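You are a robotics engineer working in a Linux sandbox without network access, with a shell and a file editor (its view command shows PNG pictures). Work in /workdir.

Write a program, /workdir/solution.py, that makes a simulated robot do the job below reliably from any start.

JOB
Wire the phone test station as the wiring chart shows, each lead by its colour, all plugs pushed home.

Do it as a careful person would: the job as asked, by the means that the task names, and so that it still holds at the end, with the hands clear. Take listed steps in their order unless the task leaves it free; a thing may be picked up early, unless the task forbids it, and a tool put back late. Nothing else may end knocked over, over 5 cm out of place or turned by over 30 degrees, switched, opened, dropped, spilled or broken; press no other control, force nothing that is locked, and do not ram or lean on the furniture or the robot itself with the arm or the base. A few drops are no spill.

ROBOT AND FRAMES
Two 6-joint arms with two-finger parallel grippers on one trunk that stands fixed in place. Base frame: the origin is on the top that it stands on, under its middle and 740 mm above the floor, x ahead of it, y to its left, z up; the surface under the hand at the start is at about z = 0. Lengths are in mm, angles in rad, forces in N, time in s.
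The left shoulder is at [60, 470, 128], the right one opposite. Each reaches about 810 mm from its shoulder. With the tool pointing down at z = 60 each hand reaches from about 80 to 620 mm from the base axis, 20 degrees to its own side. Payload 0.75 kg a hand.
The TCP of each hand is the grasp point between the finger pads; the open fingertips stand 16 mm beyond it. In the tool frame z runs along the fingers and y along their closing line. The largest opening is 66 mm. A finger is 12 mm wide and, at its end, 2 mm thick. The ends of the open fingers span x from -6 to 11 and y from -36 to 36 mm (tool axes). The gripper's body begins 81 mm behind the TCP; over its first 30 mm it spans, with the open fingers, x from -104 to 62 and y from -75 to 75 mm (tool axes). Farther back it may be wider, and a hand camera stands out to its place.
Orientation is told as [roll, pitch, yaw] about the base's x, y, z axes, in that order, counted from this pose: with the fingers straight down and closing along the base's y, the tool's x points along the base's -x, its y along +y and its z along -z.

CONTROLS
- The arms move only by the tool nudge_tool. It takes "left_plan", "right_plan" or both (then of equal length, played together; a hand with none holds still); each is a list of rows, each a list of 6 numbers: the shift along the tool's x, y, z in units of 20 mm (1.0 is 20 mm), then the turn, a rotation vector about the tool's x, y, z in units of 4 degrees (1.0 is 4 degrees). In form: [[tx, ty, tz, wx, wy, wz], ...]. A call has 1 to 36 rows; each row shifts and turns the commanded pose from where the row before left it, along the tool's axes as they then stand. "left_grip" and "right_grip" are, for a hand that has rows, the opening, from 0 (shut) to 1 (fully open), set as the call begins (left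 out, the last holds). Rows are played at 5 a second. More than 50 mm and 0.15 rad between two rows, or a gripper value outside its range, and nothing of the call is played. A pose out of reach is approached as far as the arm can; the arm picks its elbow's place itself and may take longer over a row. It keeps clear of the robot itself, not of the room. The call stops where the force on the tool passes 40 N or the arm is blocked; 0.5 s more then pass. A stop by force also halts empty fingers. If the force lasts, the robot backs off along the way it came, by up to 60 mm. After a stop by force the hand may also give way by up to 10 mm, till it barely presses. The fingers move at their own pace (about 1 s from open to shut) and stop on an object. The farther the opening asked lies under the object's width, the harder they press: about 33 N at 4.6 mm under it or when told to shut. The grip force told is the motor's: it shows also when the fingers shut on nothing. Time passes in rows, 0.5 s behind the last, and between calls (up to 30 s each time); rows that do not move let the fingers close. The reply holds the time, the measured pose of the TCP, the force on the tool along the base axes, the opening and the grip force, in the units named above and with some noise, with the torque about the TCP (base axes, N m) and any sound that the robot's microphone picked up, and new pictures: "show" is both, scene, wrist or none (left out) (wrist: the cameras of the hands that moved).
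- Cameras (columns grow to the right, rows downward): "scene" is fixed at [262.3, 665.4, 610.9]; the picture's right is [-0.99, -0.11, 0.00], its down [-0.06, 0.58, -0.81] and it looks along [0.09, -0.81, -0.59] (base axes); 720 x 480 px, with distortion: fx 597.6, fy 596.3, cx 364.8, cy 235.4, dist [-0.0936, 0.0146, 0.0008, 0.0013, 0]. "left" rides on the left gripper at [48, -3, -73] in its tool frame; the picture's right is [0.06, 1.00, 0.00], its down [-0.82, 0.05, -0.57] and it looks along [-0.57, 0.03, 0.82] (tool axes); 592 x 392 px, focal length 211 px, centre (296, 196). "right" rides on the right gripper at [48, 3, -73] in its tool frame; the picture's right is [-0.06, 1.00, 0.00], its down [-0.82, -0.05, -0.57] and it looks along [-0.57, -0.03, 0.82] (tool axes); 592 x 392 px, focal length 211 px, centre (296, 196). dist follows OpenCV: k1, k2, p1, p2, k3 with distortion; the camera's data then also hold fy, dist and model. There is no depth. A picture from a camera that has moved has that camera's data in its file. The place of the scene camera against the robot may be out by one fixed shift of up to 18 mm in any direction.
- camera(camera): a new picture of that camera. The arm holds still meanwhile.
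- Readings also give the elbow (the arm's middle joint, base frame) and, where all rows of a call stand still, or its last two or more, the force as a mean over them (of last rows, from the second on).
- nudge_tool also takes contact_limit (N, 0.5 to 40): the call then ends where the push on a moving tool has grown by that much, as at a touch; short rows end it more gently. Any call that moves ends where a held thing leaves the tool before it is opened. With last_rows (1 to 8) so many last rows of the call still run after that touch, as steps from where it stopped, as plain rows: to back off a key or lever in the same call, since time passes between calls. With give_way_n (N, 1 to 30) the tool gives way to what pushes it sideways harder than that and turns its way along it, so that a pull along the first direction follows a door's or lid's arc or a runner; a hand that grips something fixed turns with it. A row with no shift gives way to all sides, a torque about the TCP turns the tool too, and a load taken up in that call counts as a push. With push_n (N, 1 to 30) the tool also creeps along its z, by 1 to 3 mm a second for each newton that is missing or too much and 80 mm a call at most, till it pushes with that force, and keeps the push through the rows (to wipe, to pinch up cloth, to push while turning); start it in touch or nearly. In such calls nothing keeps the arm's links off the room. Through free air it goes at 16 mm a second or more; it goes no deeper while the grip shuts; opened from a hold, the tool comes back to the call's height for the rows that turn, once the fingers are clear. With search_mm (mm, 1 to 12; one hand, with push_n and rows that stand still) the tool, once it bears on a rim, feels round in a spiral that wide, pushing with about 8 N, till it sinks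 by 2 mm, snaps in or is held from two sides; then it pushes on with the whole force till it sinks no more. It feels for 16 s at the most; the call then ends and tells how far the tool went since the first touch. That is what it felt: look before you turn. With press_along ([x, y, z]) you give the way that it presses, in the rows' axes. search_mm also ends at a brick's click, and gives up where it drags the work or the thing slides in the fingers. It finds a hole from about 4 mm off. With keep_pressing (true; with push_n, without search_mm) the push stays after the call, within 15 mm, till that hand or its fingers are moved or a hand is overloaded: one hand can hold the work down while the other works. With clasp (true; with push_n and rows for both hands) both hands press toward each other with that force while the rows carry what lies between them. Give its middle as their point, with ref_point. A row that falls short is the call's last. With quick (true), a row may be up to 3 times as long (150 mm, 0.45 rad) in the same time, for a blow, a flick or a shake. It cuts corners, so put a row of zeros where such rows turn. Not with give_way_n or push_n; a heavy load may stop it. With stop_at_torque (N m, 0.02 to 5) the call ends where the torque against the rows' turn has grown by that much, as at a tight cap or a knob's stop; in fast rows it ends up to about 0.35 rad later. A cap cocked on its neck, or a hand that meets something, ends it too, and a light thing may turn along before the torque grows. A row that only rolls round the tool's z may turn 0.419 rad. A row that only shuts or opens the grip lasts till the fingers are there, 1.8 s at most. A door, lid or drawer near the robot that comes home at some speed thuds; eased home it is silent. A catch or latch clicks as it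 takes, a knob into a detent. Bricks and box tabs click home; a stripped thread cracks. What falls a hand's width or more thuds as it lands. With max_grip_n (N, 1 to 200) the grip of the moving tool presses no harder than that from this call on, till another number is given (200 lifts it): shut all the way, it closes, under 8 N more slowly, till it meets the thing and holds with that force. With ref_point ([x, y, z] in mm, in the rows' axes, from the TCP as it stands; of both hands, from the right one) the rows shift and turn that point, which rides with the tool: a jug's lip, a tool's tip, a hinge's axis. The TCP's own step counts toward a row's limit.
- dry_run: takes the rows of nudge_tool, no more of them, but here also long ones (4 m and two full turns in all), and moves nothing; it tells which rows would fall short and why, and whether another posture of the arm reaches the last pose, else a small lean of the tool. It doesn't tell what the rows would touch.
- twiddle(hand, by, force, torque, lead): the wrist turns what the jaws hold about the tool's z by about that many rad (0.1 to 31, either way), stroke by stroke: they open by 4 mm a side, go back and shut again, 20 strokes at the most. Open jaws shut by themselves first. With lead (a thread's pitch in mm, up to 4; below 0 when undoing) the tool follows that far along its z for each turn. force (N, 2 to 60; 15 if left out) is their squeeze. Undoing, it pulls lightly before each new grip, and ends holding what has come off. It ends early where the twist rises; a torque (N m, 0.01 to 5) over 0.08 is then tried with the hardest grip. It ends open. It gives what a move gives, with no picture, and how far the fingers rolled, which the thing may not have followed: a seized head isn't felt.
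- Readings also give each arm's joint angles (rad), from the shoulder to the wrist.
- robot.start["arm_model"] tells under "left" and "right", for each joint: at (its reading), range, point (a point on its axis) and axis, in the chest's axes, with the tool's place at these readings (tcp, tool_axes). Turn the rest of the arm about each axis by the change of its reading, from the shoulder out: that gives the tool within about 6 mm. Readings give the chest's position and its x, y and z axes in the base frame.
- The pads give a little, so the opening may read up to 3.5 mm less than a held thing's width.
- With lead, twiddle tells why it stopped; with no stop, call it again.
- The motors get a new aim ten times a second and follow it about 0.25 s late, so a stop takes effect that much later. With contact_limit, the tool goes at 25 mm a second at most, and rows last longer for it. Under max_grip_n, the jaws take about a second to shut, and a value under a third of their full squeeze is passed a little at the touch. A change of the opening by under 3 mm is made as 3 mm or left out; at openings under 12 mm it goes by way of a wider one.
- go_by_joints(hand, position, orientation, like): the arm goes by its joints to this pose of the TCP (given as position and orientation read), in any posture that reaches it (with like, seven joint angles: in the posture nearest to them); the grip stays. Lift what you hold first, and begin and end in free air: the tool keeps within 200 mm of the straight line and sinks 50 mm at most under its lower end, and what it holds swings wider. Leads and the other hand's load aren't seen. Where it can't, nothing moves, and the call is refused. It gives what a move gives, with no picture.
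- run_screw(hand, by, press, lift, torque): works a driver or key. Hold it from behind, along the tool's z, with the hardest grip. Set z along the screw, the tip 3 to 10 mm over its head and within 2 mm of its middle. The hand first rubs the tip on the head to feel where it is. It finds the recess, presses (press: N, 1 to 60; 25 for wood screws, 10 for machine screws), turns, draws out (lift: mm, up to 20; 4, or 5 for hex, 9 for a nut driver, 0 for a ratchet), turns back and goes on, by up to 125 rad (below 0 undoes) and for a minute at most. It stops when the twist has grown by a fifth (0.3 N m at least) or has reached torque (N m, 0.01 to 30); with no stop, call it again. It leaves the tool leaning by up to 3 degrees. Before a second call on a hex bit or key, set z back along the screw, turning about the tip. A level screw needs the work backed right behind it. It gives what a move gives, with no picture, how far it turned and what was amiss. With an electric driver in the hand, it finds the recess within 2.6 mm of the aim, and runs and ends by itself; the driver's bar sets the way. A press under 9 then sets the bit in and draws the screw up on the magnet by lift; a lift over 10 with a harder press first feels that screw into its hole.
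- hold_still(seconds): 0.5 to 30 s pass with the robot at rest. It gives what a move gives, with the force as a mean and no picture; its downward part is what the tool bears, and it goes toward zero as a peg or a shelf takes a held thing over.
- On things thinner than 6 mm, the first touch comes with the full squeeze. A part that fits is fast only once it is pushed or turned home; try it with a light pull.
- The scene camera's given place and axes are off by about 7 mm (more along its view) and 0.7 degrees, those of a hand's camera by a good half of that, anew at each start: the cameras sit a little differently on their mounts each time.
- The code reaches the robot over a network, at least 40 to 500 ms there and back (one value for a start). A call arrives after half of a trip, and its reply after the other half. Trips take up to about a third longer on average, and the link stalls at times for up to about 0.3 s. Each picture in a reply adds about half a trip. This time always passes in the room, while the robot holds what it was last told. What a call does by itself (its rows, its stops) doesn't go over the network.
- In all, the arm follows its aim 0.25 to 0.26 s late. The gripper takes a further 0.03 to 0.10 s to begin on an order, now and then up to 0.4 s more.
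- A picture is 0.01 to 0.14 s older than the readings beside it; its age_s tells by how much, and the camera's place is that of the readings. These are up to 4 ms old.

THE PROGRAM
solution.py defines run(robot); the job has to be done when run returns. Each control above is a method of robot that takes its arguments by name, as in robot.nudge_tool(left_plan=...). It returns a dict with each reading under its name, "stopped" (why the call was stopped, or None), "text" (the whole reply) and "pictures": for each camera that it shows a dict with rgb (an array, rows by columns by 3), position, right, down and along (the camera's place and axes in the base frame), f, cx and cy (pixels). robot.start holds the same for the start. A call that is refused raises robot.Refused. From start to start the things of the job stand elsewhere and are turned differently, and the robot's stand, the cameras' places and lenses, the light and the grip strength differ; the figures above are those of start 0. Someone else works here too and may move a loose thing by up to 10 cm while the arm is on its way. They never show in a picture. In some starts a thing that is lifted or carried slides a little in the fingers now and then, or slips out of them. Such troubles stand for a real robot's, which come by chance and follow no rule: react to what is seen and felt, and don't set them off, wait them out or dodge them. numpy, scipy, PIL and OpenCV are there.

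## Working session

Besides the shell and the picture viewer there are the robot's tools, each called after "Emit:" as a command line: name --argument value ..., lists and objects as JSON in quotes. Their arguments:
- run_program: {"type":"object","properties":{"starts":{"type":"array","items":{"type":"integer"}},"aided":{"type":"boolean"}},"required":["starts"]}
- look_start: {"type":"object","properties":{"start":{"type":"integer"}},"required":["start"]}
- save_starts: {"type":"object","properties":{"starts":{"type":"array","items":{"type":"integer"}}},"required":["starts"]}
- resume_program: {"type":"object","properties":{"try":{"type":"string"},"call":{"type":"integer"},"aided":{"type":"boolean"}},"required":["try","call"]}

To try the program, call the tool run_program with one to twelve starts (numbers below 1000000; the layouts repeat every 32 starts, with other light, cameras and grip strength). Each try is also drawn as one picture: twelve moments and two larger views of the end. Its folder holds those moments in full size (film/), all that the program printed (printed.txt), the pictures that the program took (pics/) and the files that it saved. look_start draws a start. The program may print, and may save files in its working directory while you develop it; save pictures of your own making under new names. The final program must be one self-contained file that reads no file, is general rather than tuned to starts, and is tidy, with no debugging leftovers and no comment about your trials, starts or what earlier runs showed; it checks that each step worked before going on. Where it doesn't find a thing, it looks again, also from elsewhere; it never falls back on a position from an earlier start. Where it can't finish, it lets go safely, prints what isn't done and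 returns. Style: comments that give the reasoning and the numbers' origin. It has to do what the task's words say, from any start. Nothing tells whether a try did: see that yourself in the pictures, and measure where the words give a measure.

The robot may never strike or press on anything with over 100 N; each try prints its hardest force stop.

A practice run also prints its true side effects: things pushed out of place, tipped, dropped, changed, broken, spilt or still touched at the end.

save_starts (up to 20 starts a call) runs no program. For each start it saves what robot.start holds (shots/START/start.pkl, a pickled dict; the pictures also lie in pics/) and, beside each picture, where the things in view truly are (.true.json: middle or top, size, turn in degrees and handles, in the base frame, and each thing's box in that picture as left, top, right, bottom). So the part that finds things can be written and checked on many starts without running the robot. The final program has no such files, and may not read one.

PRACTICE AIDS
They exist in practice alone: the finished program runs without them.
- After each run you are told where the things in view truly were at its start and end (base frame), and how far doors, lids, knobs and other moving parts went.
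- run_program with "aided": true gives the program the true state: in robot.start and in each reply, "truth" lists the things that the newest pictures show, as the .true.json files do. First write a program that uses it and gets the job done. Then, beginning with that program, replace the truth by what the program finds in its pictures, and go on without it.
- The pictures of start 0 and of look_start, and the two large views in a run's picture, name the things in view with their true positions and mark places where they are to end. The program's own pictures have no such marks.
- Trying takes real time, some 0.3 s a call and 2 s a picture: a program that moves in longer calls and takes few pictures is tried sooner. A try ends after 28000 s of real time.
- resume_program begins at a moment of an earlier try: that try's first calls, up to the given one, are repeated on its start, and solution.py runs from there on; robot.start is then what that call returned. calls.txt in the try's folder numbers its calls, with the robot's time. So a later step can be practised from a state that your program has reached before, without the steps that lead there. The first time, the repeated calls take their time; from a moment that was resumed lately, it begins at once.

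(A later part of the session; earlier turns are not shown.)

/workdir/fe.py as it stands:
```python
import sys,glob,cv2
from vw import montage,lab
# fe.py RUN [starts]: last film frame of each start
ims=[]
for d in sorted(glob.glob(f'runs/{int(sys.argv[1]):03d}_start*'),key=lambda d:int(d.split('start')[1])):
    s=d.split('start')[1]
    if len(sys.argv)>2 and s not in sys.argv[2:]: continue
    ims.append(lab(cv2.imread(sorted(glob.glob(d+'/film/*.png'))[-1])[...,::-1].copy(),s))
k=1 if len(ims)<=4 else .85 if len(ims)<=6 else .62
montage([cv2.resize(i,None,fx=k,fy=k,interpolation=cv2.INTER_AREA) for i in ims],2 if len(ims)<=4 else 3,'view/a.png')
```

```bash
cd /workdir; python3 sm.py 24 | cut -c1-1700; python3 fe.py 24 10 12 15 17 21 22
```

```text
== 1 | 9 B>IN c0 P shift| 25 B>POWER c0 P shift| 41 R>OUT c0| 54 R>OUT c0 +| 81 K>pink c1 +| 106 K>PHONE c0 P shift| 124 Y>READER c0 +| 147 Y>battery c0 +| 171 K>PHONE c1 +| 197 R>green c0 +| 221 B>IN c7 +| 246 B>POWER c0 +
== 10 | 8 B>IN c0 P shift| 25 B>POWER c0 +| 49 R>OUT c0 +| 73 K>pink c0 shift| 90 K>pink c0 +| 114 K>PHONE c0 P shift w8.0| 134 Y>READER c0 +| 164 Y>battery c144 !173 another cable lies on the plug| 178 Y>battery c171 !188 another cable lies on the plug| 193 Y>battery c261 - +| 233 K>PHONE c41 w8.0| 251 K>PHONE c0 w8.0| 264 K>PHONE c115 w8.0| 277 K>PHONE c31 w8.0| 310 R>green c0 +| 338 B>IN c0 shift-CABLE w1.9| 355 B>IN c0 - - +| I 401 battery 0.77 1.4 5| I 406 OUT 0.95 1.6 -4| I 425 battery 0.8 1.2 5| I 430 OUT 0.93 1.6 -4| I 449 battery 0.77 1.2 5| I 454 OUT 0.97 1.6 -3| I 473 battery 0.77 1.2 5| I 478 OUT 0.97 1.4 -4| I 496 battery 0.79 1.5 5| I 501 OUT 0.98 1.4 -4
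== 12 | 10 B>IN c0 P shift| 30 B>POWER c0 +| 59 R>OUT c0 +| 89 K>pink c0 shift| 106 K>pink c15 w6.8| 119 K>pink c0 +| 147 K>PHONE c0 P shift| 169 Y>READER c0 shift| 184 Y>READER c0 +| 214 Y>battery c0 - +| 272 R>green c52 - +| 310 B>IN c0 +| 419 K>PHONE c60 shift-CABLE w0.0 !427 the fingers are 0.0 mm apart on| 430 K>PHONE c10 shift-CABLE w0.0 !439 the fingers are 0.0 mm apart on| 442 K>PHONE c11 shift-CABLE !444 the plug isn't where it was| 447 K>PHONE c11 shift-CABLE w0.0 !455 the fingers are 0.0 mm apart on| 458 K>PHONE c43 shift-CABLE !460 the plug isn't where it was| 463 K>PHONE c44 shift-CABLE !465 the plug isn't where it was| 468 K>PHONE c48 shift-CABLE w0.0 !476 the fingers are 0.0 mm apart on| 479 K>PHONE c230 shift-CABLE w4.4 !487 the fingers are 4.4 mm apart on
== 13 | 9 B>IN c0 P shift| 30 B>POWER c0 P shift| 49 R>OUT c0 +| 72 K>pink c0 +| 96 K>PHONE c0 P shift| 114 Y>READER c0 +| 137 Y>battery c0 - +| 170 K>PHONE c0 +| 197 R>green c0 +| 227 B>IN c0 +| 250 B>POWER c0 +
== 15 | 13 B>IN c0 P shift| 29 B>POWER c0 +| 55 R>OUT c67 +| 92 K>pink c8 +| 119 K>PHONE c0 P shift| 138 Y>READER c0 +| 162 Y>battery c0 +| 185 K>PHONE c0 +| 212 R>green c26 +| I 252 POWER 0.87 1.2 -5| I 267 POWER 0.87 1.2 -5| I 282 POWER 0.9 1.1 -5| I 297 POWER 0.89 1.1 -5| I 312 POWER 0.87 1.4 -5
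== 16 | 10 B>IN c0 P shift| 28 B>POWER c0 P shift| 45 R>OUT c0 +| 72 K>pink c0 +| 104 K>PHONE c0 P shift| 122 Y>READER c0 +| 144 Y>battery c25 +| 168 K>PHONE c0 +| 196 R>green c0 - +| 233 B>IN c37 +| 270 B>POWER c0 +
== 17 | 13 B>IN c0 - +| 56 B>POWER c0 +| 85 R>OUT c0 +| 118 K>pink c0 shift| 136 K>pink c0 +| 162 K>PHONE c0 P shift| 186 Y>READER c51 +| 212 Y>battery c80 +| 255 R>green c0 +
== 18 | 12 B>IN c0 P shift| 31 B>POWER c28 +| 55 R>OUT c0 +| 82 K>pink c0 +| 109 K>PHONE c0 P shift| 127 Y>READER c0 +| 151 Y>battery c0 +| 177 K>PHONE c0 +| 209 R>green c0 +| 232 B>IN c0 +| I 262 PHONE 0.52 -0.0 1| I 263 PHONE 0.54 -0.1 0| I 266 pink 0.62 1.7 -4| I 267 pink 0.19 -3.0 -5| I 268 pink 0.59 1.7 -3 !272 the plug isn't between the fingers| I 284 pink 0.61 1.6 -4| I 285 pink 0.47 1.5 -5| I 286 pink 0.61 2.0 -3
== 19 | 9 B>IN c0 P shift| 31 B>POWER c0 +| 58 R>OUT c0 +| 92 K>pink c0 +| 119 K>PHONE c0 P shift| 137 Y>READER c0 +| 161 Y>battery c0 - +| 194 K>PHONE c0 +| 218 R>green c144 !228 another cable lies on the plug| 232 R>green c140 !242 another cable lies on the plug| 246 R>green c127 !255 another cable lies on the plug| 259 R>green c141 !269 another cable lies on the plug| 273 R>green c116 w12.0 !282 another cable lies on the plug| 303 B>IN c0 +| 348 R>green c70 +| I 379 IN 0.0 8.0 -11| I 380 IN 0.0 8.0 -11| I 381 IN 0.0 8.0 -11| I 382 POWER 0.0 10.0 -11| I 383 POWER 0.0 10.0 -11| I 384 POWER 0.0 10.0 -11| 388 B>POWER c0 +| 418 B>IN c100 shift-CABLE w2.8| 433 B>IN c0 +
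== 20 | 8 B>IN c0 P shift !19 stopped in row 13 (right hand): the| 25 B>IN c0 P shift| 67 R>OUT c0 +| 94 K>pink c0 shift| 110 K>pink c0 +| 135 K>PHONE c0 P shift| 153 Y>READER c0 +| 177 Y>battery c0 - +| 207 K>PHONE c17 !211 the plug isn't between the fingers| 215 K>PHONE c0 +| 244 R>green c0 +| 271 B>IN c0 +| 297 B>POWER c38 +
== 21 | 9 B>IN c0 +| 35 B>POWER c0 +| 60 R>OUT c0 +| 91 K>pink c0 P shift| 112 K>PHONE c0 P shift| 132 Y>READER c0 +| 157 Y>battery c57 - +| 216 K>PHONE c54| 229 K>PHONE c137 w17.5 +| 287 R>green c105 shift| 302 R>green c0 shift| 318 R>green c0 +| I 344 PHONE 0.59 0.2 0| I 345 PHONE 0.25 10.4 2| I 346 PHONE 0.39 0.1 0| I 377 PHONE 0.59 0.2 0| I 378 PHONE 0.44 0.1 0| I 379 PHONE 0.36 0.1 0| I 414 PHONE 0.58 0.1 0| I 415 PHONE 0.45 0.1 0| I 416 PHONE 0.38 0.1 0| I 449 PHONE 0.59 0.1 0| I 450 PHONE 0.42 0.0 0| I 451 PHONE 0.36 -0.0 0| I 485 PHONE 0.39 0.0 0| I 486 PHONE 0.38 0.1 0
== 22 | 16 B>POWER c0 P shift| 33 B>POWER c46 P shift| 50 R>OUT c0 +| 84 K>pink c1 P shift| 104 K>PHONE c1 P shift| 125 Y>READER c56 shift| 141 Y>READER c0 +| 169 Y>battery c42 - - !197 the plug sits too askew in the| 201 Y>battery c0 shift w7.0| 217 Y>battery c0 !223 left hand out of reach, approached as| 226 Y>battery c0 shift !232 left hand out of reach, approached as| 235 Y>battery c0 shift-CABLE w3.6| 249 Y>battery c1 shift-CABLE w3.6| 274 K>PHONE c0 +| 301 K>pink c200| 318 K>pink c94 +| 348 R>green c25 shift-CABLE w2.9| 363 R>green c38 - - +| 428 B>POWER c200| 443 B>POWER c0 - +| 482 B>IN c0 shift-CABLE w3.4| I 509 green 0.0 8.0 -11| I 510 green 0.0 8.0 -11| I 511 green 0.0 8.0 -11| I 512 pink 0.0 1.1 0| I 513 pink 0.03 0.5 1| I 514 pink 0.02 0.5 4| I 516 OUT 0.96 2.0 5| 554 R>green c18 shift| 569 R>green c0 w13.4| 583 R>green c0 +| 609 B>IN c209 w7.5 !618 the plug has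 slipped out of the| 622 B>IN c166 shift-CABLE w2.7| 637 B>IN c37 - +| 685 K>pink c192 w7.0| 701 K>pink c39 w7.0| 714 K>pink c156 w13.3| 732 K>pink c82 shift-CABLE w0.0 !740 the fingers are 0.0 mm apart on| 743 K>pink c36 shift-CABLE w0.0 !751 the fingers are 0.0 mm apart on| 754 K>pink c38 shift-CABLE w0.0 !761 the fingers are 0.0 mm apart on| 764 K>pink c40 shift-CABLE w0.0 !773 the fingers are 0.0 mm apart on| 776 K>pink c41 shift-CABLE w0.0 !786 the fingers are 0.0 mm apart on| I 794 IN 0.01 8.0 0| I 795 IN 0.01 7.1 12| I 796 IN 0.0 8.0 -11| I 797 POWER 0.0 9.6 -5| I 798 POWER 0.0 10.0 -11| I 799 POWER 0.0 9.0 -11 !805 left hand out of reach, approached as !807 left hand out of reach, approached as !809 left hand out of reach, approached as !811 left hand out of reach, approached as !813 left hand 
```

View /workdir/view/a.png

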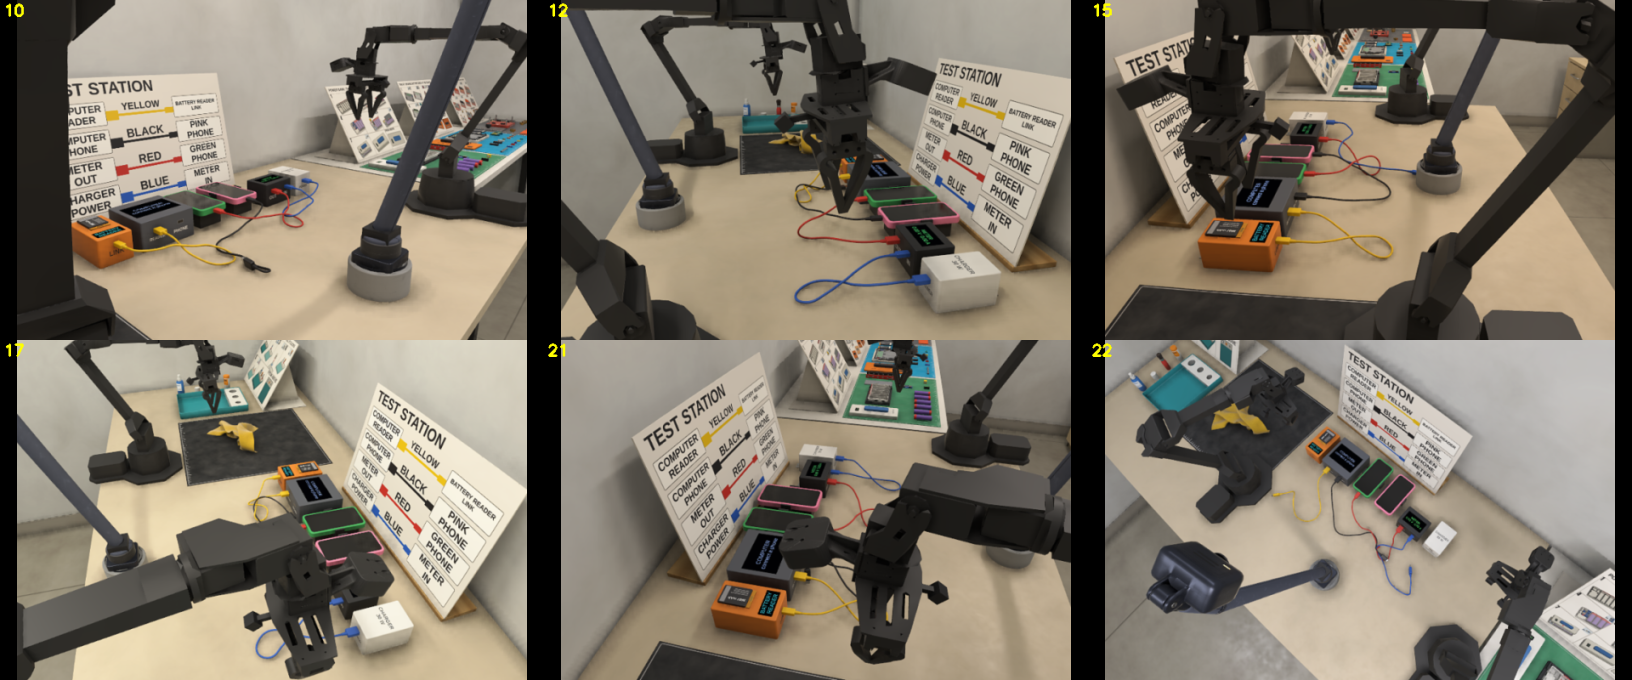

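```bash
cd /workdir && wc -l src/*.py && cat src/h_job.py
```

```text
  194 src/a_arm.py
  180 src/b_shapes.py
   87 src/c_hand.py
  155 src/d_world.py
  319 src/e_plugs.py
   56 src/f_sockets.py
  152 src/g_rig.py
  618 src/h_job.py
    4 src/z_main.py
 1765 total


# ---------------------------------------------------------------- the job

# The wiring chart: each lead's wide and narrow end.
WIRING = {"yellow": ("computer READER", "battery reader LINK"),
          "black": ("computer PHONE", "pink phone"),
          "red": ("meter OUT", "green phone"),
          "blue": ("charger POWER", "meter IN")}


class Grip:
    """How a hand takes a lead. `place` is where the fingertips meet the bench, in the frame of
    the plug's foot: beside the body, or else beside the cable."""

    def __init__(self, hand, lean, kind, place=None):
        self.hand, self.lean, self.on_body = hand, lean, place is None
        self.place = along(-10) if self.on_body else place
        self.width = kind.width if self.on_body else CABLE
        self.opening = self.width + (12 if self.on_body else 9)
        self.slant = 0.0        # how far the hand comes from behind, for each mm that it comes down
        self.shut = None        # the opening once the fingers have hold
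        self.shallow = False    # whether they stood on something, and have hold of the plug's top only

    def pose(self, plug, height=0.0):
        """The tool's pose. The tip's lowest corner is 4 mm behind the middle of its edge."""
        axes = tool_axes(0, self.lean)
        return plug.foot @ self.place @ frame(axes, (-4 - self.slant * max(height - 12, 0), 0, height) - axes @ (TIP_NEAR * [1, 0, 1]))


def trail_places(plug, trail):
    """Frames along the cable that face the plug, in the frame of its foot."""
    points = apply(invert(plug.foot), trail) * [1, 1, 0]
    return [frame(about_z(np.arctan2(*(ahead - behind)[1::-1])), point)
            for ahead, point, behind in zip(points, points[1:], points[2:])]


class Job(Rig):
    def __init__(self, robot):
        super().__init__(robot)
        self.seen = {}          # (colour, kind): the plug as last seen lying on the bench
        self.mirages = []       # things that were taken for plugs, and weren't
        self.home = {}          # socket: the colour of the plug that is in it
        self.held = None        # the plug that the busy hand has, in the tool's frame
        self.chance = np.random.default_rng(0)      # so that a second search looks from other places

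    def mouth(self, socket):
        return self.world.station @ socket.place

    # ------------------------------------------------------------ finding a plug

    def remember(self, sight, colour):
        """Notes the loose plugs of this colour, and those of leads that haven't been seen yet."""
        eye = sight.camera[:3, 3]
        for lead in WIRING:
            seated = [apply(self.mouth(socket), (-12, 0, 0)) for socket in self.home if self.home[socket] == lead]
            if lead != colour and (seated or (lead, WIDE) in self.seen or (lead, NARROW) in self.seen):
                continue
            loose = [SOCKETS[name].kind for name in WIRING[lead] if SOCKETS[name] not in self.home]
            for plug in sight.find(lead, loose[0] if len(loose) == 1 else None)[::-1]:
                ray = (plug.middle - eye) / np.linalg.norm(plug.middle - eye)
                note("      saw", lead, plug.kind.name, plug.middle[:2].round(), round(np.degrees(plug.heading)), round(plug.merit, 2)) if plug.merit > 0.3 else 0
                if plug.merit > 0.42 and all(np.linalg.norm(np.cross(spot - eye, ray)) > 14 for spot in seated) \
                        and all(other.colour != lead or np.linalg.norm(other.middle - plug.middle) > 12 for other in self.mirages):
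                    self.seen[lead, plug.kind] = plug

    def nearer_first(self, spot, favourite=None):
        return sorted(self.hands, key=lambda hand: (hand is not favourite, -spot[1] * hand.sign - 40 * (hand is self.busy)))

    def locate(self, colour, socket, near):
        """Looks down on the plug: where it was last seen, or else all over the bench from `near` outward."""
        key = colour, socket.kind
        spots = lattice(np.arange(self.world.state[0] - 80, 100, -120), np.arange(-300, 301, 150), [0])
        spots = sorted(spots + np.r_[self.chance.uniform(-30, 30, 2), 0], key=lambda spot: np.linalg.norm((spot - near) * [1.5, 1, 0]))
        spots.insert(0, near)
        for _ in range(len(spots) + 6):
            hint = self.seen.pop(key, None)
            if hint is None and not spots:
                break
            spot = spots.pop(0) if hint is None else hint.middle
            grip = hint and self.direct_grip(hint, socket)
            sight = self.look_down(spot, self.nearer_first(spot, grip and grip.hand))
            if sight:
                note("   look", self.robot.n, self.busy.side, spot[:2].round(), self.world.fit)
                self.remember(sight, colour)
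                if key in self.seen and np.linalg.norm((self.seen[key].middle - spot) * [0.6, 1, 0]) < 35:
                    return sight, self.seen.pop(key)
        return None, None

    # ------------------------------------------------------------ choosing a grip

    def can_hold(self, grip, plug, heights=(0, 55)):
        """Whether the hand can come down on the lead; under a phone's edge it has to come at a slant."""
        for grip.slant in (0.0, 0.7):
            if all(self.clear(grip.pose(plug, height), grip.opening) for height in np.linspace(*heights, 5)):
                return all(self.posture(grip.hand, grip.pose(plug, height)) is not None for height in heights) \
                    and not any(self.brushes(grip, plug, self.mouth(socket)) for socket in self.home)
        return False

    def brushes(self, grip, plug, mouth):
        """Whether the fingers, which widen upward, would meet another plug that is home in this
        mouth, or the stiff first stretch of its cable."""
        if not 15 < np.linalg.norm(mouth[:3, 3] - plug.pose[:3, 3]) < 250:
            return False
        points = apply(mouth, np.vstack([lattice((-2, -12, -24), (-8, 8), [0]), lattice((-33, -42, -50), [0], [-2])]))
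        x, y, z = np.vstack([apply(invert(grip.pose(plug, height)), points) for height in (0, 12, 24, 36)]).T
        up = TIP_NEAR[2] - z
        return np.any((up > -4) & (-2 - 0.33 * up < x) & (x < 14 + 0.25 * up) & (np.abs(y) < grip.opening / 2 + 4 + 0.47 * up))

    def direct_grip(self, plug, socket):
        """A grip with which one hand can both pick the plug up and push it in. At these leans
        the fingers stay clear of the device's front, and the camera sees the socket."""
        seated = plug.at(self.mouth(socket))
        for hand in sorted(self.hands, key=lambda hand: -seated.middle[1] * hand.sign):
            for lean in (0.5, 0.6, 0.7, 0.38, 0.25):
                grip = Grip(hand, lean, plug.kind)
                if self.can_hold(grip, plug) and self.can_hold(copy.copy(grip), seated, (0, 40)):
                    return grip
        return None

    def crossed(self, sight, clutter, place, back, front, half):
        """About how many mm2 of other cables lie on or hang over a rectangle of the bench.
        Plugged leads sag from the sockets' height to the bench within some 150 mm."""
        top = np.interp(self.world.state[0] - place[0, 3], (50, 170), (42, 10))
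        spots = lattice(np.arange(back, front + 0.1), np.arange(-half, half + 0.1), np.arange(2, top, 4))
        return np.mean(sight.read(clutter, apply(place, spots))) * (front - back) * 2 * half

    def shifting_grip(self, sight, clutter, plug, trail, toward, shun):
        """The grip that other cables hinder least. `shun` are places that failed. One on the cable
        is the last resort, as it twists the lead."""
        options = []
        for place in [None] + trail_places(plug, trail)[1:]:
            grip = Grip(None, 0, plug.kind, place)
            spot = plug.foot @ grip.place
            cost = self.crossed(sight, clutter, spot, -8, 9, grip.opening / 2 + 1.5) \
                + 0.2 * self.crossed(sight, clutter, spot, -14, 14, grip.opening / 2 + 7) \
                + 0.1 * np.linalg.norm(grip.place[:2, 3]) + 80 * sum(np.linalg.norm(spot[:2, 3] - old) < 14 for old in shun)
            options.append((cost + (0 if grip.on_body else 110), place))
        hands = sorted(self.hands, key=lambda hand: -(plug.middle[1] + toward / 2) * hand.sign)
        for cost, place in sorted(options, key=lambda option: option[0]):
            for hand in hands:
                for lean in (0.3, 0.1, 0.5, -0.1) if place is None else (0.05, 0.25, -0.15, 0.45):
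                    grip = Grip(hand, lean, plug.kind, place)
                    if self.can_hold(grip, plug):
                        note("   shift grip", hand.side, lean, grip.place[:2, 3].round(), round(cost, 1), len(trail))
                        return grip
        raise Setback("no hand can take the lead where it lies")

    def free_spot(self, sight, grip, plug, socket, limit):
        """Where to lay the plug down, clear of cables, so that it can be taken to its socket.
        If this hand can reach that far, it is to the right of `limit`."""
        mouth = self.mouth(socket)[:3, 3]
        spots = lattice(mouth[0] - np.arange(70, 260, 15), np.arange(-435, 391, 15), (0, -0.4, 0.4, -0.8, 0.8))
        costs = (np.linalg.norm(spots[:, :2] - plug.pose[:2, 3], axis=1) + 50 * np.abs(spots[:, 2])
                 + np.linalg.norm(spots[:, :2] - (mouth - 110 * X)[:2], axis=1)) / 2
        costs += 2 * np.clip(spots[:, 1] - limit + 30, 0, 30) + 1e4 * (spots[:, 1] > limit)
        for other in (SOCKETS[name] for name in WIRING[plug.colour] if name != socket.name):
            apart = spots[:, :2] - self.mouth(other)[:2, 3]
            if other in self.home:
                # The cable is 380 mm long, and needs some of that to bend.
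                costs += 1e6 * (np.linalg.norm(apart, axis=1) > 250)
            else:
                # Before that socket the lead's other end is going to hang.
                costs += 150 * (np.abs(apart[:, 1]) < 45)
        spots, costs = spots[costs < 1e6], costs[costs < 1e6]
        places = [plug.at(frame(about_z(heading), (x, y, plug.kind.height / 2))) for x, y, heading in spots]

        def best(costs):
            stopgap = None
            for k in np.argsort(costs):
                if stopgap and costs[k] > 1e4 and stopgap.pose[1, 3] <= limit:
                    break
                if self.can_hold(copy.copy(grip), places[k]):
                    # The plug won't come to rest quite where it is put.
                    if all(self.direct_grip(places[k].at(shifted(places[k].pose, Y * aside)), socket) for aside in (-15, 15)):
                        return places[k]
                    stopgap = stopgap or places[k]
            if stopgap is None:
                raise Setback("there is no room to lay the plug down")
            return stopgap

        spot = best(costs)
        if np.linalg.norm(spot.middle - plug.middle) > 60 and not self.held:
            sight = self.look_down(spot.middle, [grip.hand]) or sight
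        area = lattice(np.arange(-54, 22, 3), np.arange(-33, 34, 3), [5])
        weights = np.minimum(1, np.exp((14 - np.hypot(area[:, 1], np.maximum(np.abs(area[:, 0] + 12) - 14, 0))) / 8))
        points = np.array([apply(place.pose, area * [1, 1, 0]) for place in places])
        doubt = np.where(np.linalg.norm(points - sight.camera[:3, 3], axis=-1) < 290,
                         0.15 * (1 - sight.read(sight.bench, points)), 0.15)
        return best(costs + 10 * (sight.read(sight.clutter(), points) + doubt) @ weights)

    # ------------------------------------------------------------ picking up and laying down

    def take(self, grip, plug):
        """Shuts the fingers on a lead that lies on the bench or hangs in a socket."""
        hand = grip.hand
        self.travel(hand, grip.pose(plug, 55), pace=40, grip=66, show="wrist")
        sight = self.look(hand)
        before = plug  # DEV
        plug = sight.from_behind(plug)
        note("   hover", self.robot.n, round(plug.merit, 2), gap(before.pose, plug.pose) * [1, 1, 1, 57, 57, 57], self.world.fit)
        if plug.merit < 0.3:
            raise Setback("the plug isn't where it was")
        if grip.on_body and plug.pitch > 0.15:
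            # The hand leans less, so that the plug sits in it as a level one would.
            upright = Grip(hand, max(grip.lean - plug.pitch, 0), plug.kind)
            if self.can_hold(upright, plug):
                grip.lean, grip.slant = upright.lean, upright.slant
        if not grip.on_body:
            places = trail_places(plug, sight.trail(plug)) + [shifted(grip.place, 8 * Z)]
            nearest = min(places, key=lambda place: np.linalg.norm(place[:3, 3] - grip.place[:3, 3]))
            grip.place = frame(grip.place[:3, :3], nearest[:3, 3] * [1, 1, 0])

        # The fingers go down shut and open low, which pushes aside the cables that hang nearby.
        self.go(hand, *[grip.pose(plug, 52)] * 4, grip=2)
        self.go(hand, grip.pose(plug, 17 if grip.on_body else 10), pace=12)
        self.check_way(hand)
        hand.play([hand.aim] * 3, grip=grip.opening, show="wrist" if grip.on_body else "none")
        self.check_way(hand)
        if grip.on_body:
            before = plug  # DEV
            plug = self.look(hand).track(plug, 6, 1.0)
            note("   close", self.robot.n, round(plug.merit, 2), gap(before.pose, plug.pose) * [1, 1, 1, 57, 57, 57])
            if plug.merit < 0.25:
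                raise Setback("the plug isn't between the fingers")
        self.settle(hand, grip.pose(plug, 12 if grip.on_body else 7), 2.0, pace=12)

        # The fingertips are set on the bench, so that they reach as far down the sides as they can;
        # but lightly, or they couldn't slide shut.
        goal, lying = grip.pose(plug), plug.foot[2, 3] < 20
        self.go(hand, grip.pose(plug, -0.5), pace=6, free=False)
        for _ in range(4 * lying):
            high = self.world.tool(hand)[2, 3] - goal[2, 3]
            note("   down", gap(goal, self.world.tool(hand))[:3], hand.force)
            if hand.force[2] > 2.5 or high < -1.5:
                break
            hand.play([shifted(hand.aim, -Z * np.clip(high, 0.7, 2))] * 3)
        if hand.force[2] > 8:
            hand.play([hand.pressing(hand.aim, hand.force * (1 - 5 / hand.force[2]))] * 3)
        hand.play([hand.aim] * 5, grip=0)
        note("   shut", self.robot.n, hand.opening, gap(goal, self.world.tool(hand))[:3], hand.force)
        if grip.on_body and hand.opening < 1:
            self.mirages.append(plug)
        # The opening tells a plug, even one that is tilted or on its side, from a cable, and from a plug with one beside it.
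        low, high = (plug.kind.height - 2, plug.kind.width + 1.5) if grip.on_body else (0.8, CABLE + 0.6)
        if hand.halted or not low < hand.opening < high:
< truncated lines 258-372 >
...     self.let_go(hand)
        except Setback:
            hand.play([shifted(hand.aim, 40 * Z)] * 2)

    # ------------------------------------------------------------ plugging in

    def before(self, mouth, distance):
        """The tool's pose with the held plug's nose this far before a mouth."""
        return mouth @ along(-self.held.kind.nose - distance) @ invert(self.held.pose)

    def tip(self, mouth):
        """Where the held plug's nose is, in a mouth's frame."""
        return apply(invert(mouth) @ self.world.tool(self.busy) @ self.held.pose, (self.held.kind.nose, 0, 0))

    def farther(self, hand, ahead):
        """Takes the held plug to be that much farther ahead. Pictures leave a doubt mainly along
        the line of sight, so it is moved along that."""
        ray = apply(self.held.pose, self.held.kind.nose * X) - hand.mount[:3, 3]
        self.held.pose = shifted(self.held.pose, ray * ahead / (ray @ self.held.pose[:3, 0]))

    def size_up(self, grip, socket):
        """Sees how the plug sits in the fingers, with the pale bench behind it, and then finds the socket."""
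        hand, mouth = grip.hand, self.mouth(socket)[:3, 3]
        poses = [frame(tool_axes(0, lean), (mouth[0] - back, mouth[1], 60))
                 for lean, back in ((0.1, 100), (0.25, 115), (0.1, 80), (0.4, 120), (0.4, 80))]
        pose = next((pose for pose in poses if self.reaches(hand, 0, pose)), self.before(self.mouth(socket), 50))
        self.travel(hand, pose, 60 if abs(self.world.tool(hand)[1, 3] - mouth[1]) < 30 else 90, show="wrist")
        self.check_grip(grip)
        tool = self.world.tool(hand)
        sight = Sight(hand.view(1), self.world.camera(hand), self.world.devices())
        plug = sight.between_pads(self.held.at(tool @ self.held.pose))
        note("   held", self.robot.n, round(plug.merit, 2), gap(np.eye(4), invert(tool @ self.held.pose) @ plug.pose) * [1, 1, 1, 57, 57, 57])
        if plug.merit < 0.5 or self.askew(grip):
            raise Setback("the plug doesn't sit well in the fingers")
        self.held = plug.at(invert(tool) @ plug.pose)
        if not self.reaches(hand, grip.width, self.before(self.mouth(socket), -socket.kind.nose)):
            raise Setback("the plug sits too askew in the fingers")

        for distance in (40, 18):
            self.go(hand, self.before(self.mouth(socket), distance), pace=12, show="wrist")
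            sight = self.look(hand)
            found = socket.find(sight.view, sight.camera, self.mouth(socket))
            note("   socket", self.robot.n, round(socket.score, 2), self.world.fit, None if found is None else socket.moved)
            if found is not None:
                self.world.pin(hand, sight.view, socket.place[:3, 3], found)

    def line_up(self, grip, mouth):
        """Brings the nose before the mouth. The last stretch is always gone forward, as friction
        makes any small move in which a joint turns back go wrong by a millimetre or two."""
        for _ in range(5):
            self.go(grip.hand, self.before(mouth, 12), self.before(mouth, 3), pace=4)
            note("      nose", self.tip(mouth), grip.hand.force)
            touching = grip.hand.force @ mouth[:3, 0] < -4
            if touching or np.hypot(*self.tip(mouth)[1:]) < 0.8:
                break
        self.check_grip(grip)
        return touching or np.hypot(*self.tip(mouth)[1:]) < 2

    def push(self, hand, rest, mouth, force):
        """Pushes along the socket's axis; `rest` is the aim at which the tool wouldn't press."""
        hand.play([hand.pressing(rest, mouth[:3, 0] * force * share) for share in (0.85, 0.93, 1, 1)])
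        note("      push", force, self.held and self.tip(mouth), hand.force, hand.heard, hand.halted and hand.halted[:60])

    def press(self, hand, mouth):
        """Pushes the plug in, ever harder while the mouth holds its nose from the sides. Tells
        whether it is in; if not, the hand draws back."""
        inward, nose, hand.heard = mouth[:3, 0], self.held.kind.nose, ""
        first = self.tip(mouth)
        touch = shifted(hand.aim, inward * max(0, -0.5 - first[0]))
        hand.play([touch] * 2 + [hand.pressing(touch, inward * force) for force in (1, 2, 3, 4, 5, 6, 6)])
        loaded = self.tip(mouth)
        note("      load", self.robot.n, loaded, hand.force, hand.halted)
        if loaded[0] > -0.6:
            # Pushed round in a circle, a nose that has missed the mouth slides away on the front.
            hand.play([hand.pressing(touch, mouth[:3, :3] @ (6, 3.5 * np.cos(angle), 3.5 * np.sin(angle)))
                       for angle in np.linspace(0, 2 * np.pi, 13)] + [hand.pressing(touch, 6 * inward)] * 2)
            note("      wiggle", self.tip(mouth), hand.force, hand.halted)
        for force in (9, 13, 17, 21, 25, 29):
            tip = self.tip(mouth)
            rest = shifted(touch, inward * max(0, tip[0] - max(first[0], -0.5)))
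            if "snap" in hand.heard:
                # The snap comes up to a millimetre before the end of the way.
                self.push(hand, rest, mouth, min(max(force + 2, 19), 29))
                break
            if not -0.6 < tip[0] < nose + 2.5 or np.hypot(*tip[1:]) > 3 or np.hypot(*(tip - loaded)[1:]) > 1.7:
                break
            self.push(hand, rest, mouth, force)
        hand.relax()
        note("   press", self.robot.n, hand.heard, self.tip(mouth), hand.force)
        if "snap" in hand.heard:
            return True
        if not -0.6 < loaded[0] < 2.2:
            # The nose met the front early or late. Under this load it should have read 0.5 mm.
            self.farther(hand, np.clip(0.5 - loaded[0], -4, 4))
        for _ in range(2):
            self.go(hand, shifted(self.world.tool(hand), -inward * (14 + max(0, self.tip(mouth)[0]))), pace=6, free=False)
            if self.tip(mouth)[0] < -6:
                return False
        hand.relax()        # the socket holds the plug against a pull
        return True

    def insert(self, grip, socket):
        """The mouth takes the nose within a millimetre, so it is tried at spots about that far apart.
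        A miss may shift the plug in the fingers, so it is sized up each time."""
        self.farther(grip.hand, 1.0)      # the mean by which noses meet the front earlier than seen
        for aside in ((0, 0), (0, 0), (0, 1.1), (0, -1.1), self.chance.uniform(-1.8, 1.8, 2)):
            self.size_up(grip, socket)
            mouth = self.mouth(socket) @ shifted(np.eye(4), (0, *aside))
            note("   peck", aside)
            if self.line_up(grip, mouth) and self.press(grip.hand, mouth):
                self.home[socket] = self.held.colour
                self.let_go(grip.hand)
                if "snap" not in grip.hand.heard:
                    self.inspect(socket, doubtful=True)
                return
        raise Setback("the plug doesn't go in")

    def connect(self, colour, socket, limit=np.inf):
        """Finds the plug, frees it or passes it to the other hand if need be, and pushes it home.
        Where the socket is to the left of `limit`, the plug is only laid to the right of that."""
        mouth, shun = self.mouth(socket)[:3, 3], []
        near, parking = mouth - 110 * X, mouth[1] > limit
        for _ in range(8):
            if socket in self.home:
                return
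            grip = None
            try:
                sight, plug = self.locate(colour, socket, near)
                if plug is None or parking and plug.middle[1] < limit + 12:
                    self.seen.update({(colour, socket.kind): plug} if plug else {})
                    return
                near, trail = plug.middle, sight.trail(plug)
                clutter = sight.clutter(plug, trail)
                grip = None if parking else self.direct_grip(plug, socket)
                note(self.robot.n, colour, socket.name, plug.middle[:2].round(), round(np.degrees(plug.heading)), "merit", round(plug.merit, 2), "crossed", round(self.crossed(sight, clutter, plug.foot, -plug.kind.length - 3, plug.kind.nose, plug.kind.width / 2 + 7)), grip and (grip.hand.side, grip.lean), "PARK %d" % limit if parking else "")
                spot = None
                if not grip or any(np.linalg.norm((plug.foot @ grip.place)[:2, 3] - old) < 14 for old in shun):
                    grip = self.shifting_grip(sight, clutter, plug, trail, min(mouth[1], limit), shun)
                    spot = self.free_spot(sight, grip, plug, socket, limit)
                    note("   spot", spot.middle[:2].round(), round(np.degrees(spot.heading)))
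                pull = self.pull_for(sight, clutter, grip, plug)
                note("   pull", round(pull))
                self.take(grip, plug)
                self.lift(grip, pull)
                if spot is None and (grip.shallow or self.askew(grip)):
                    spot = self.free_spot(sight, grip, plug, socket, limit)
                toward = spot.middle if spot else mouth - 100 * X
                if limit < np.inf and abs(toward[1] - plug.middle[1]) > 80:
                    self.swing(grip.hand, toward)
                if spot:
                    self.lay_down(grip, spot)
                else:
                    self.insert(grip, socket)
            except Setback as setback:
                note("SETBACK", self.robot.n, setback)
                if self.held:
                    near = (self.world.tool(self.busy) @ self.held.pose)[:3, 3]
                elif grip:
                    shun.append((plug.foot @ grip.place)[:2, 3])
                self.recover()

    def pass_over(self, upper, lower):
        """Takes both ends of one lead across another one that lies to its right, before either end
        of that is moved. Else the two would link, and the one could draw the other's plugs out."""
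        socket = SOCKETS[WIRING[lower][1]]
        plug = self.locate(lower, socket, self.mouth(SOCKETS[WIRING[upper][1]])[:3, 3] - 110 * X)[1]
        if plug:
            self.seen[lower, NARROW] = plug
        # Should that lead have been dragged beyond the upper one's sockets, it has to come back over it anyway.
        rightmost = min(self.mouth(SOCKETS[name])[1, 3] for name in WIRING[upper])
        limit = max(min((plug.middle[1] - 35 for (colour, _), plug in self.seen.items() if colour == lower), default=1e3), rightmost - 50)
        note("pass", upper, lower, round(limit))
        # The narrow end lies on the right. Going first, it leaves the lead untwisted.
        for name in WIRING[upper][::-1]:
            self.connect(upper, SOCKETS[name], limit)

    def ends(self, colour):
        """A lead's open sockets. Where both are, the plug that lies farther their way is first,
        so that it doesn't pass over the other and twist the lead."""
        sockets = [SOCKETS[name] for name in WIRING[colour] if SOCKETS[name] not in self.home]
        places = {}
        for socket in sockets * (len(sockets) == 2):
            plug = self.locate(colour, socket, self.mouth(socket)[:3, 3] - 110 * X)[1]
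            if plug:
                self.seen[colour, socket.kind], places[socket] = plug, plug.middle[1]
        way = np.sign(sum(self.mouth(socket)[1, 3] - y for socket, y in places.items()))
        return sorted(sockets, key=lambda socket: -way * places[socket] if socket in places else np.inf)

    def inspect(self, socket, doubtful=False):
        """Looks whether a plug is home, as work on other leads may have tugged at it. One that
        stands out, or never snapped, is pushed again. Tells whether all was well."""
        plugs, shares = [], []
        for shift in ((0, 0, 0), (-25, 25, 0), (-25, -25, 0)):
            spot = apply(self.mouth(socket), -12 * X)
            sight = self.look_down(spot + shift, self.nearer_first(spot))
            seated = Plug(self.home[socket], socket.kind, self.mouth(socket))
            plug = sight.in_socket(seated)
            plugs.append(plug.at(invert(seated.pose) @ plug.pose, plug.merit))
            shares.append(sight.share(seated))
            note("inspect", self.robot.n, socket.name, round(plug.merit, 2), round(-plugs[-1].pose[0, 3], 1), round(np.degrees(plug.heading)), sight.share(seated), self.world.fit)
            if plug.merit > 0.65:
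                break
        plug = max(plugs, key=lambda plug: plug.merit)
        if plug.merit < 0.4 and any(share is not None and share < 0.6 for share in shares):
            del self.home[socket]
            return False
        # A plug that is home shows its body 0 to 1.3 mm before the mouth.
        if not doubtful and (plug.merit < 0.4 or plug.pose[0, 3] > -1.7 and abs(plug.heading) < 0.09):
            return True
        self.push_again(plug.at(self.mouth(socket) @ plug.pose), socket)
        return False

    def push_again(self, plug, socket):
        """Takes a plug that hangs in its socket, sets it straight and pushes it home."""
        grip = self.direct_grip(plug, socket)
        if grip is None:
            raise Setback("no hand can take the plug in its socket")
        hand = grip.hand
        self.take(grip, plug)
        self.held = None        # whatever happens, it is to be left in the socket
        mouth = self.mouth(socket)
        straighten = frame(about_z(self.world.state[2] - plug.heading), (0, 0, 0))
        self.go(hand, mouth @ straighten @ invert(mouth) @ self.world.tool(hand), pace=3, free=False)
        rest = hand.aim
        for force in (8, 16, 22, 27):
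            self.push(hand, rest, mouth, force)
        hand.relax()
        self.let_go(hand)

    def attempt(self, step, *arguments):
        """Runs a step; after a setback the hand is made safe."""
        try:
            return step(*arguments)
        except (Setback, self.robot.Refused) as setback:
            note("SETBACK", self.robot.n, setback)
            self.recover()
            return False

    def run(self):
        sound = []
        if any(self.attempt(self.survey) for _ in range(2)):
            # The leads lie black, yellow, blue, red from the left, and end up yellow, black, red, blue.
            self.attempt(self.pass_over, "blue", "red")
            self.attempt(self.connect, "red", SOCKETS["meter OUT"])
            self.attempt(self.pass_over, "black", "yellow")
            for _ in range(5):
                for colour in WIRING:
                    for socket in self.attempt(self.ends, colour) or []:
                        self.attempt(self.connect, colour, socket)
                sound = [socket for socket in SOCKETS.values() if socket in self.home and self.attempt(self.inspect, socket)]
                if len(sound) == len(SOCKETS):
                    break
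        self.attempt(self.call, None)
        for colour, names in WIRING.items():
            for name in names:
                if SOCKETS[name] not in sound:
                    print(f"Not done: the {colour} lead isn't seen to be home in {name}.")
        print("home", len(self.home), "calls", self.robot.n)  # DEV
```

```bash
cd /workdir && sed -n 255,375p src/h_job.py
```

```text
    def lift(self, grip, pull):
        """Draws what is held back by `pull`, from under other cables, and lifts it."""
        hand = grip.hand
        here = self.world.tool(hand)
        back, pull = -about_z(heading_of(here))[:, 0], max(pull, 40 * grip.slant)
        while pull > 8 and not self.reaches(hand, 0, shifted(here, pull * back + 10 * Z)):
            pull *= 0.8
        self.go(hand, shifted(here, 4 * Z), shifted(here, pull * back + 12 * Z), shifted(here, pull * back + 55 * Z),
                pace=15, show="wrist" if grip.on_body else "none")
        self.check_grip(grip)
        if grip.on_body:
            self.check_free(grip)

    def swing(self, hand, toward):
        """Carries the held end most of the way to a spot as high up as arm and lead allow. The lead
        then unfolds in the air, and doesn't sweep along the leads that it crosses."""
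        here, poses = self.world.tool(hand), []
        tethers = [self.mouth(other)[:3, 3] for other in self.home if self.home[other] == self.held.colour]
        for share in (0, 0.4, 0.8):
            spot = here[:2, 3] + share * (toward[:2] - here[:2, 3])
            for z, lean in lattice(np.arange(240, 100, -20), (0.5, 0.8)):
                pose = frame(tool_axes(heading_of(here) * (1 - share), lean), (*spot, z))
                if all(np.linalg.norm(pose[:3, 3] - tether) < 330 for tether in tethers) \
                        and self.reaches(hand, 0, pose) and self.passable(hand, poses + [pose]):
                    poses.append(pose)
                    break
        note("   swing", *[pose[:3, 3].round() for pose in poses])
        if poses:
            self.go(hand, *poses, pace=25)

    def pull_for(self, sight, clutter, grip, plug):
        """How far to draw a lead back before lifting it: till the nose is out from under other
        cables, but not so far that the fingers drag a plugged lead along and pull it out."""
        kind, spot = plug.kind, plug.foot @ grip.place
        if grip.on_body and self.crossed(sight, clutter, plug.foot, -8, kind.nose, kind.width / 2) < 5:
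            return 6
        wanted = np.linalg.norm(grip.place[:2, 3]) + kind.nose + 6
        for pull in np.arange(24, wanted, 6):
            if self.crossed(sight, clutter, spot, 6 - pull, 12 - pull, grip.width / 2 + 6) > 6:
                return pull
        return wanted

    def check_way(self, hand):
        """In free air the force reads up to 5 N."""
        if np.linalg.norm(hand.force) > 7:
            raise Setback("something is in the fingers' way")

    def check_grip(self, grip):
        if grip.hand.opening < max(0.8, grip.shut - 2.5):
            raise Setback("the plug has slipped out of the fingers")

    def askew(self, grip):
        """Whether the pads fail to lie flat on the plug's sides. They give by some 0.6 mm."""
        return abs(grip.hand.opening + 0.6 - grip.width) > 0.7

    def check_free(self, grip):
        """A cable that has come up between the fingers lies on the plug's top."""
        sight, kind = Sight(self.view(grip.hand), self.world.camera(grip.hand), {}), self.held.kind
        top = lattice(np.arange(2 - kind.length, -1), np.arange(1.5, kind.width - 1) - kind.width / 2, [kind.height / 2])
        top = apply(self.world.tool(grip.hand) @ self.held.pose, top)
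        top = top[sight.view.sees(sight.pixels(top))]
        share = np.mean(sight.read(np.float32(sight.foreign(self.held.colour)), top)) if len(top) else 0.0
        note("   free", self.robot.n, len(top), round(share, 2))
        if share > 0.2:
            raise Setback("another cable lies on the plug")

    def let_go(self, hand, above=None):
        """Opens the fingers, and rises above where they are or above another pose."""
        self.held = None
        hand.play([hand.aim] * 3, grip=min(hand.opening + 12, 66))
        above = self.world.tool(hand) if above is None else above
        self.go(hand, shifted(above, 45 * Z - 10 * above[:3, 2]), pace=15)

    def lay_down(self, grip, spot):
        hand, goal = grip.hand, grip.pose(spot)
        lowest = apply(goal @ self.held.pose, np.vstack([spot.kind.nose_corners, spot.kind.parts[0]]))[:, 2].min()
        goal = shifted(goal, Z * max(-lowest, 0))
        self.travel(hand, shifted(goal, 15 * Z), 85)
        self.check_grip(grip)
        goals = [shifted(goal, Z)]
        if grip.on_body and hand.opening < spot.kind.height + 1.5:
            # It stands on its side. Tipped by 50 degrees it falls flat, either face up, which is all the same
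            # to the sockets. Its cable may resist one of the two ways. Without lean the gripper clears the bench.
            rolls = np.r_[self.chance.permutation([-0.9, 0.9]), self.chance.permutation([-0.7, 0.7])]
            tipped = [frame(about_z(spot.heading) @ turn(X * roll) @ FINGERS_DOWN, spot.middle + 24 * Z) for roll in rolls]
            goals = [pose for pose in tipped if self.reaches(hand, 20, pose) and self.passable(hand, [pose])] + goals
            note("   tip", len(goals))
        self.go(hand, goals[0], pace=7, free=False)
        self.seen[spot.colour, spot.kind] = spot
        self.let_go(hand, goal if len(goals) > 1 else None)

    def recover(self):
        """Lays down what is held, a little way from the station, and lifts the open hand."""
        hand = self.busy
        try:
            if self.held and hand.opening > 0.8:
                here = self.world.tool(hand)
                plug = self.held.at(here @ self.held.pose)
                lowest = min(plug.foot[2, 3], apply(here, TIP_NEAR)[2])
                here = shifted(here, -X * np.clip(plug.pose[0, 3] + 55 - self.world.state[0], 0, 55))
                self.go(hand, here, shifted(here, Z * (1 - lowest)), pace=12, free=False)
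        except Setback:
            pass
        self.held = None
        try:
            if self.world.tool(hand)[2, 3] < 75 or hand.opening < 20:
                self.let_go(hand)
        except Setback:
            hand.play([shifted(hand.aim, 40 * Z)] * 2)

    # ------------------------------------------------------------ plugging in

    def before(self, mouth, distance):
        """The tool's pose with the held plug's nose this far before a mouth."""
        return mouth @ along(-self.held.kind.nose - distance) @ invert(self.held.pose)

    def tip(self, mouth):
        """Where the held plug's nose is, in a mouth's frame."""
        return apply(invert(mouth) @ self.world.tool(self.busy) @ self.held.pose, (self.held.kind.nose, 0, 0))

    def farther(self, hand, ahead):
```

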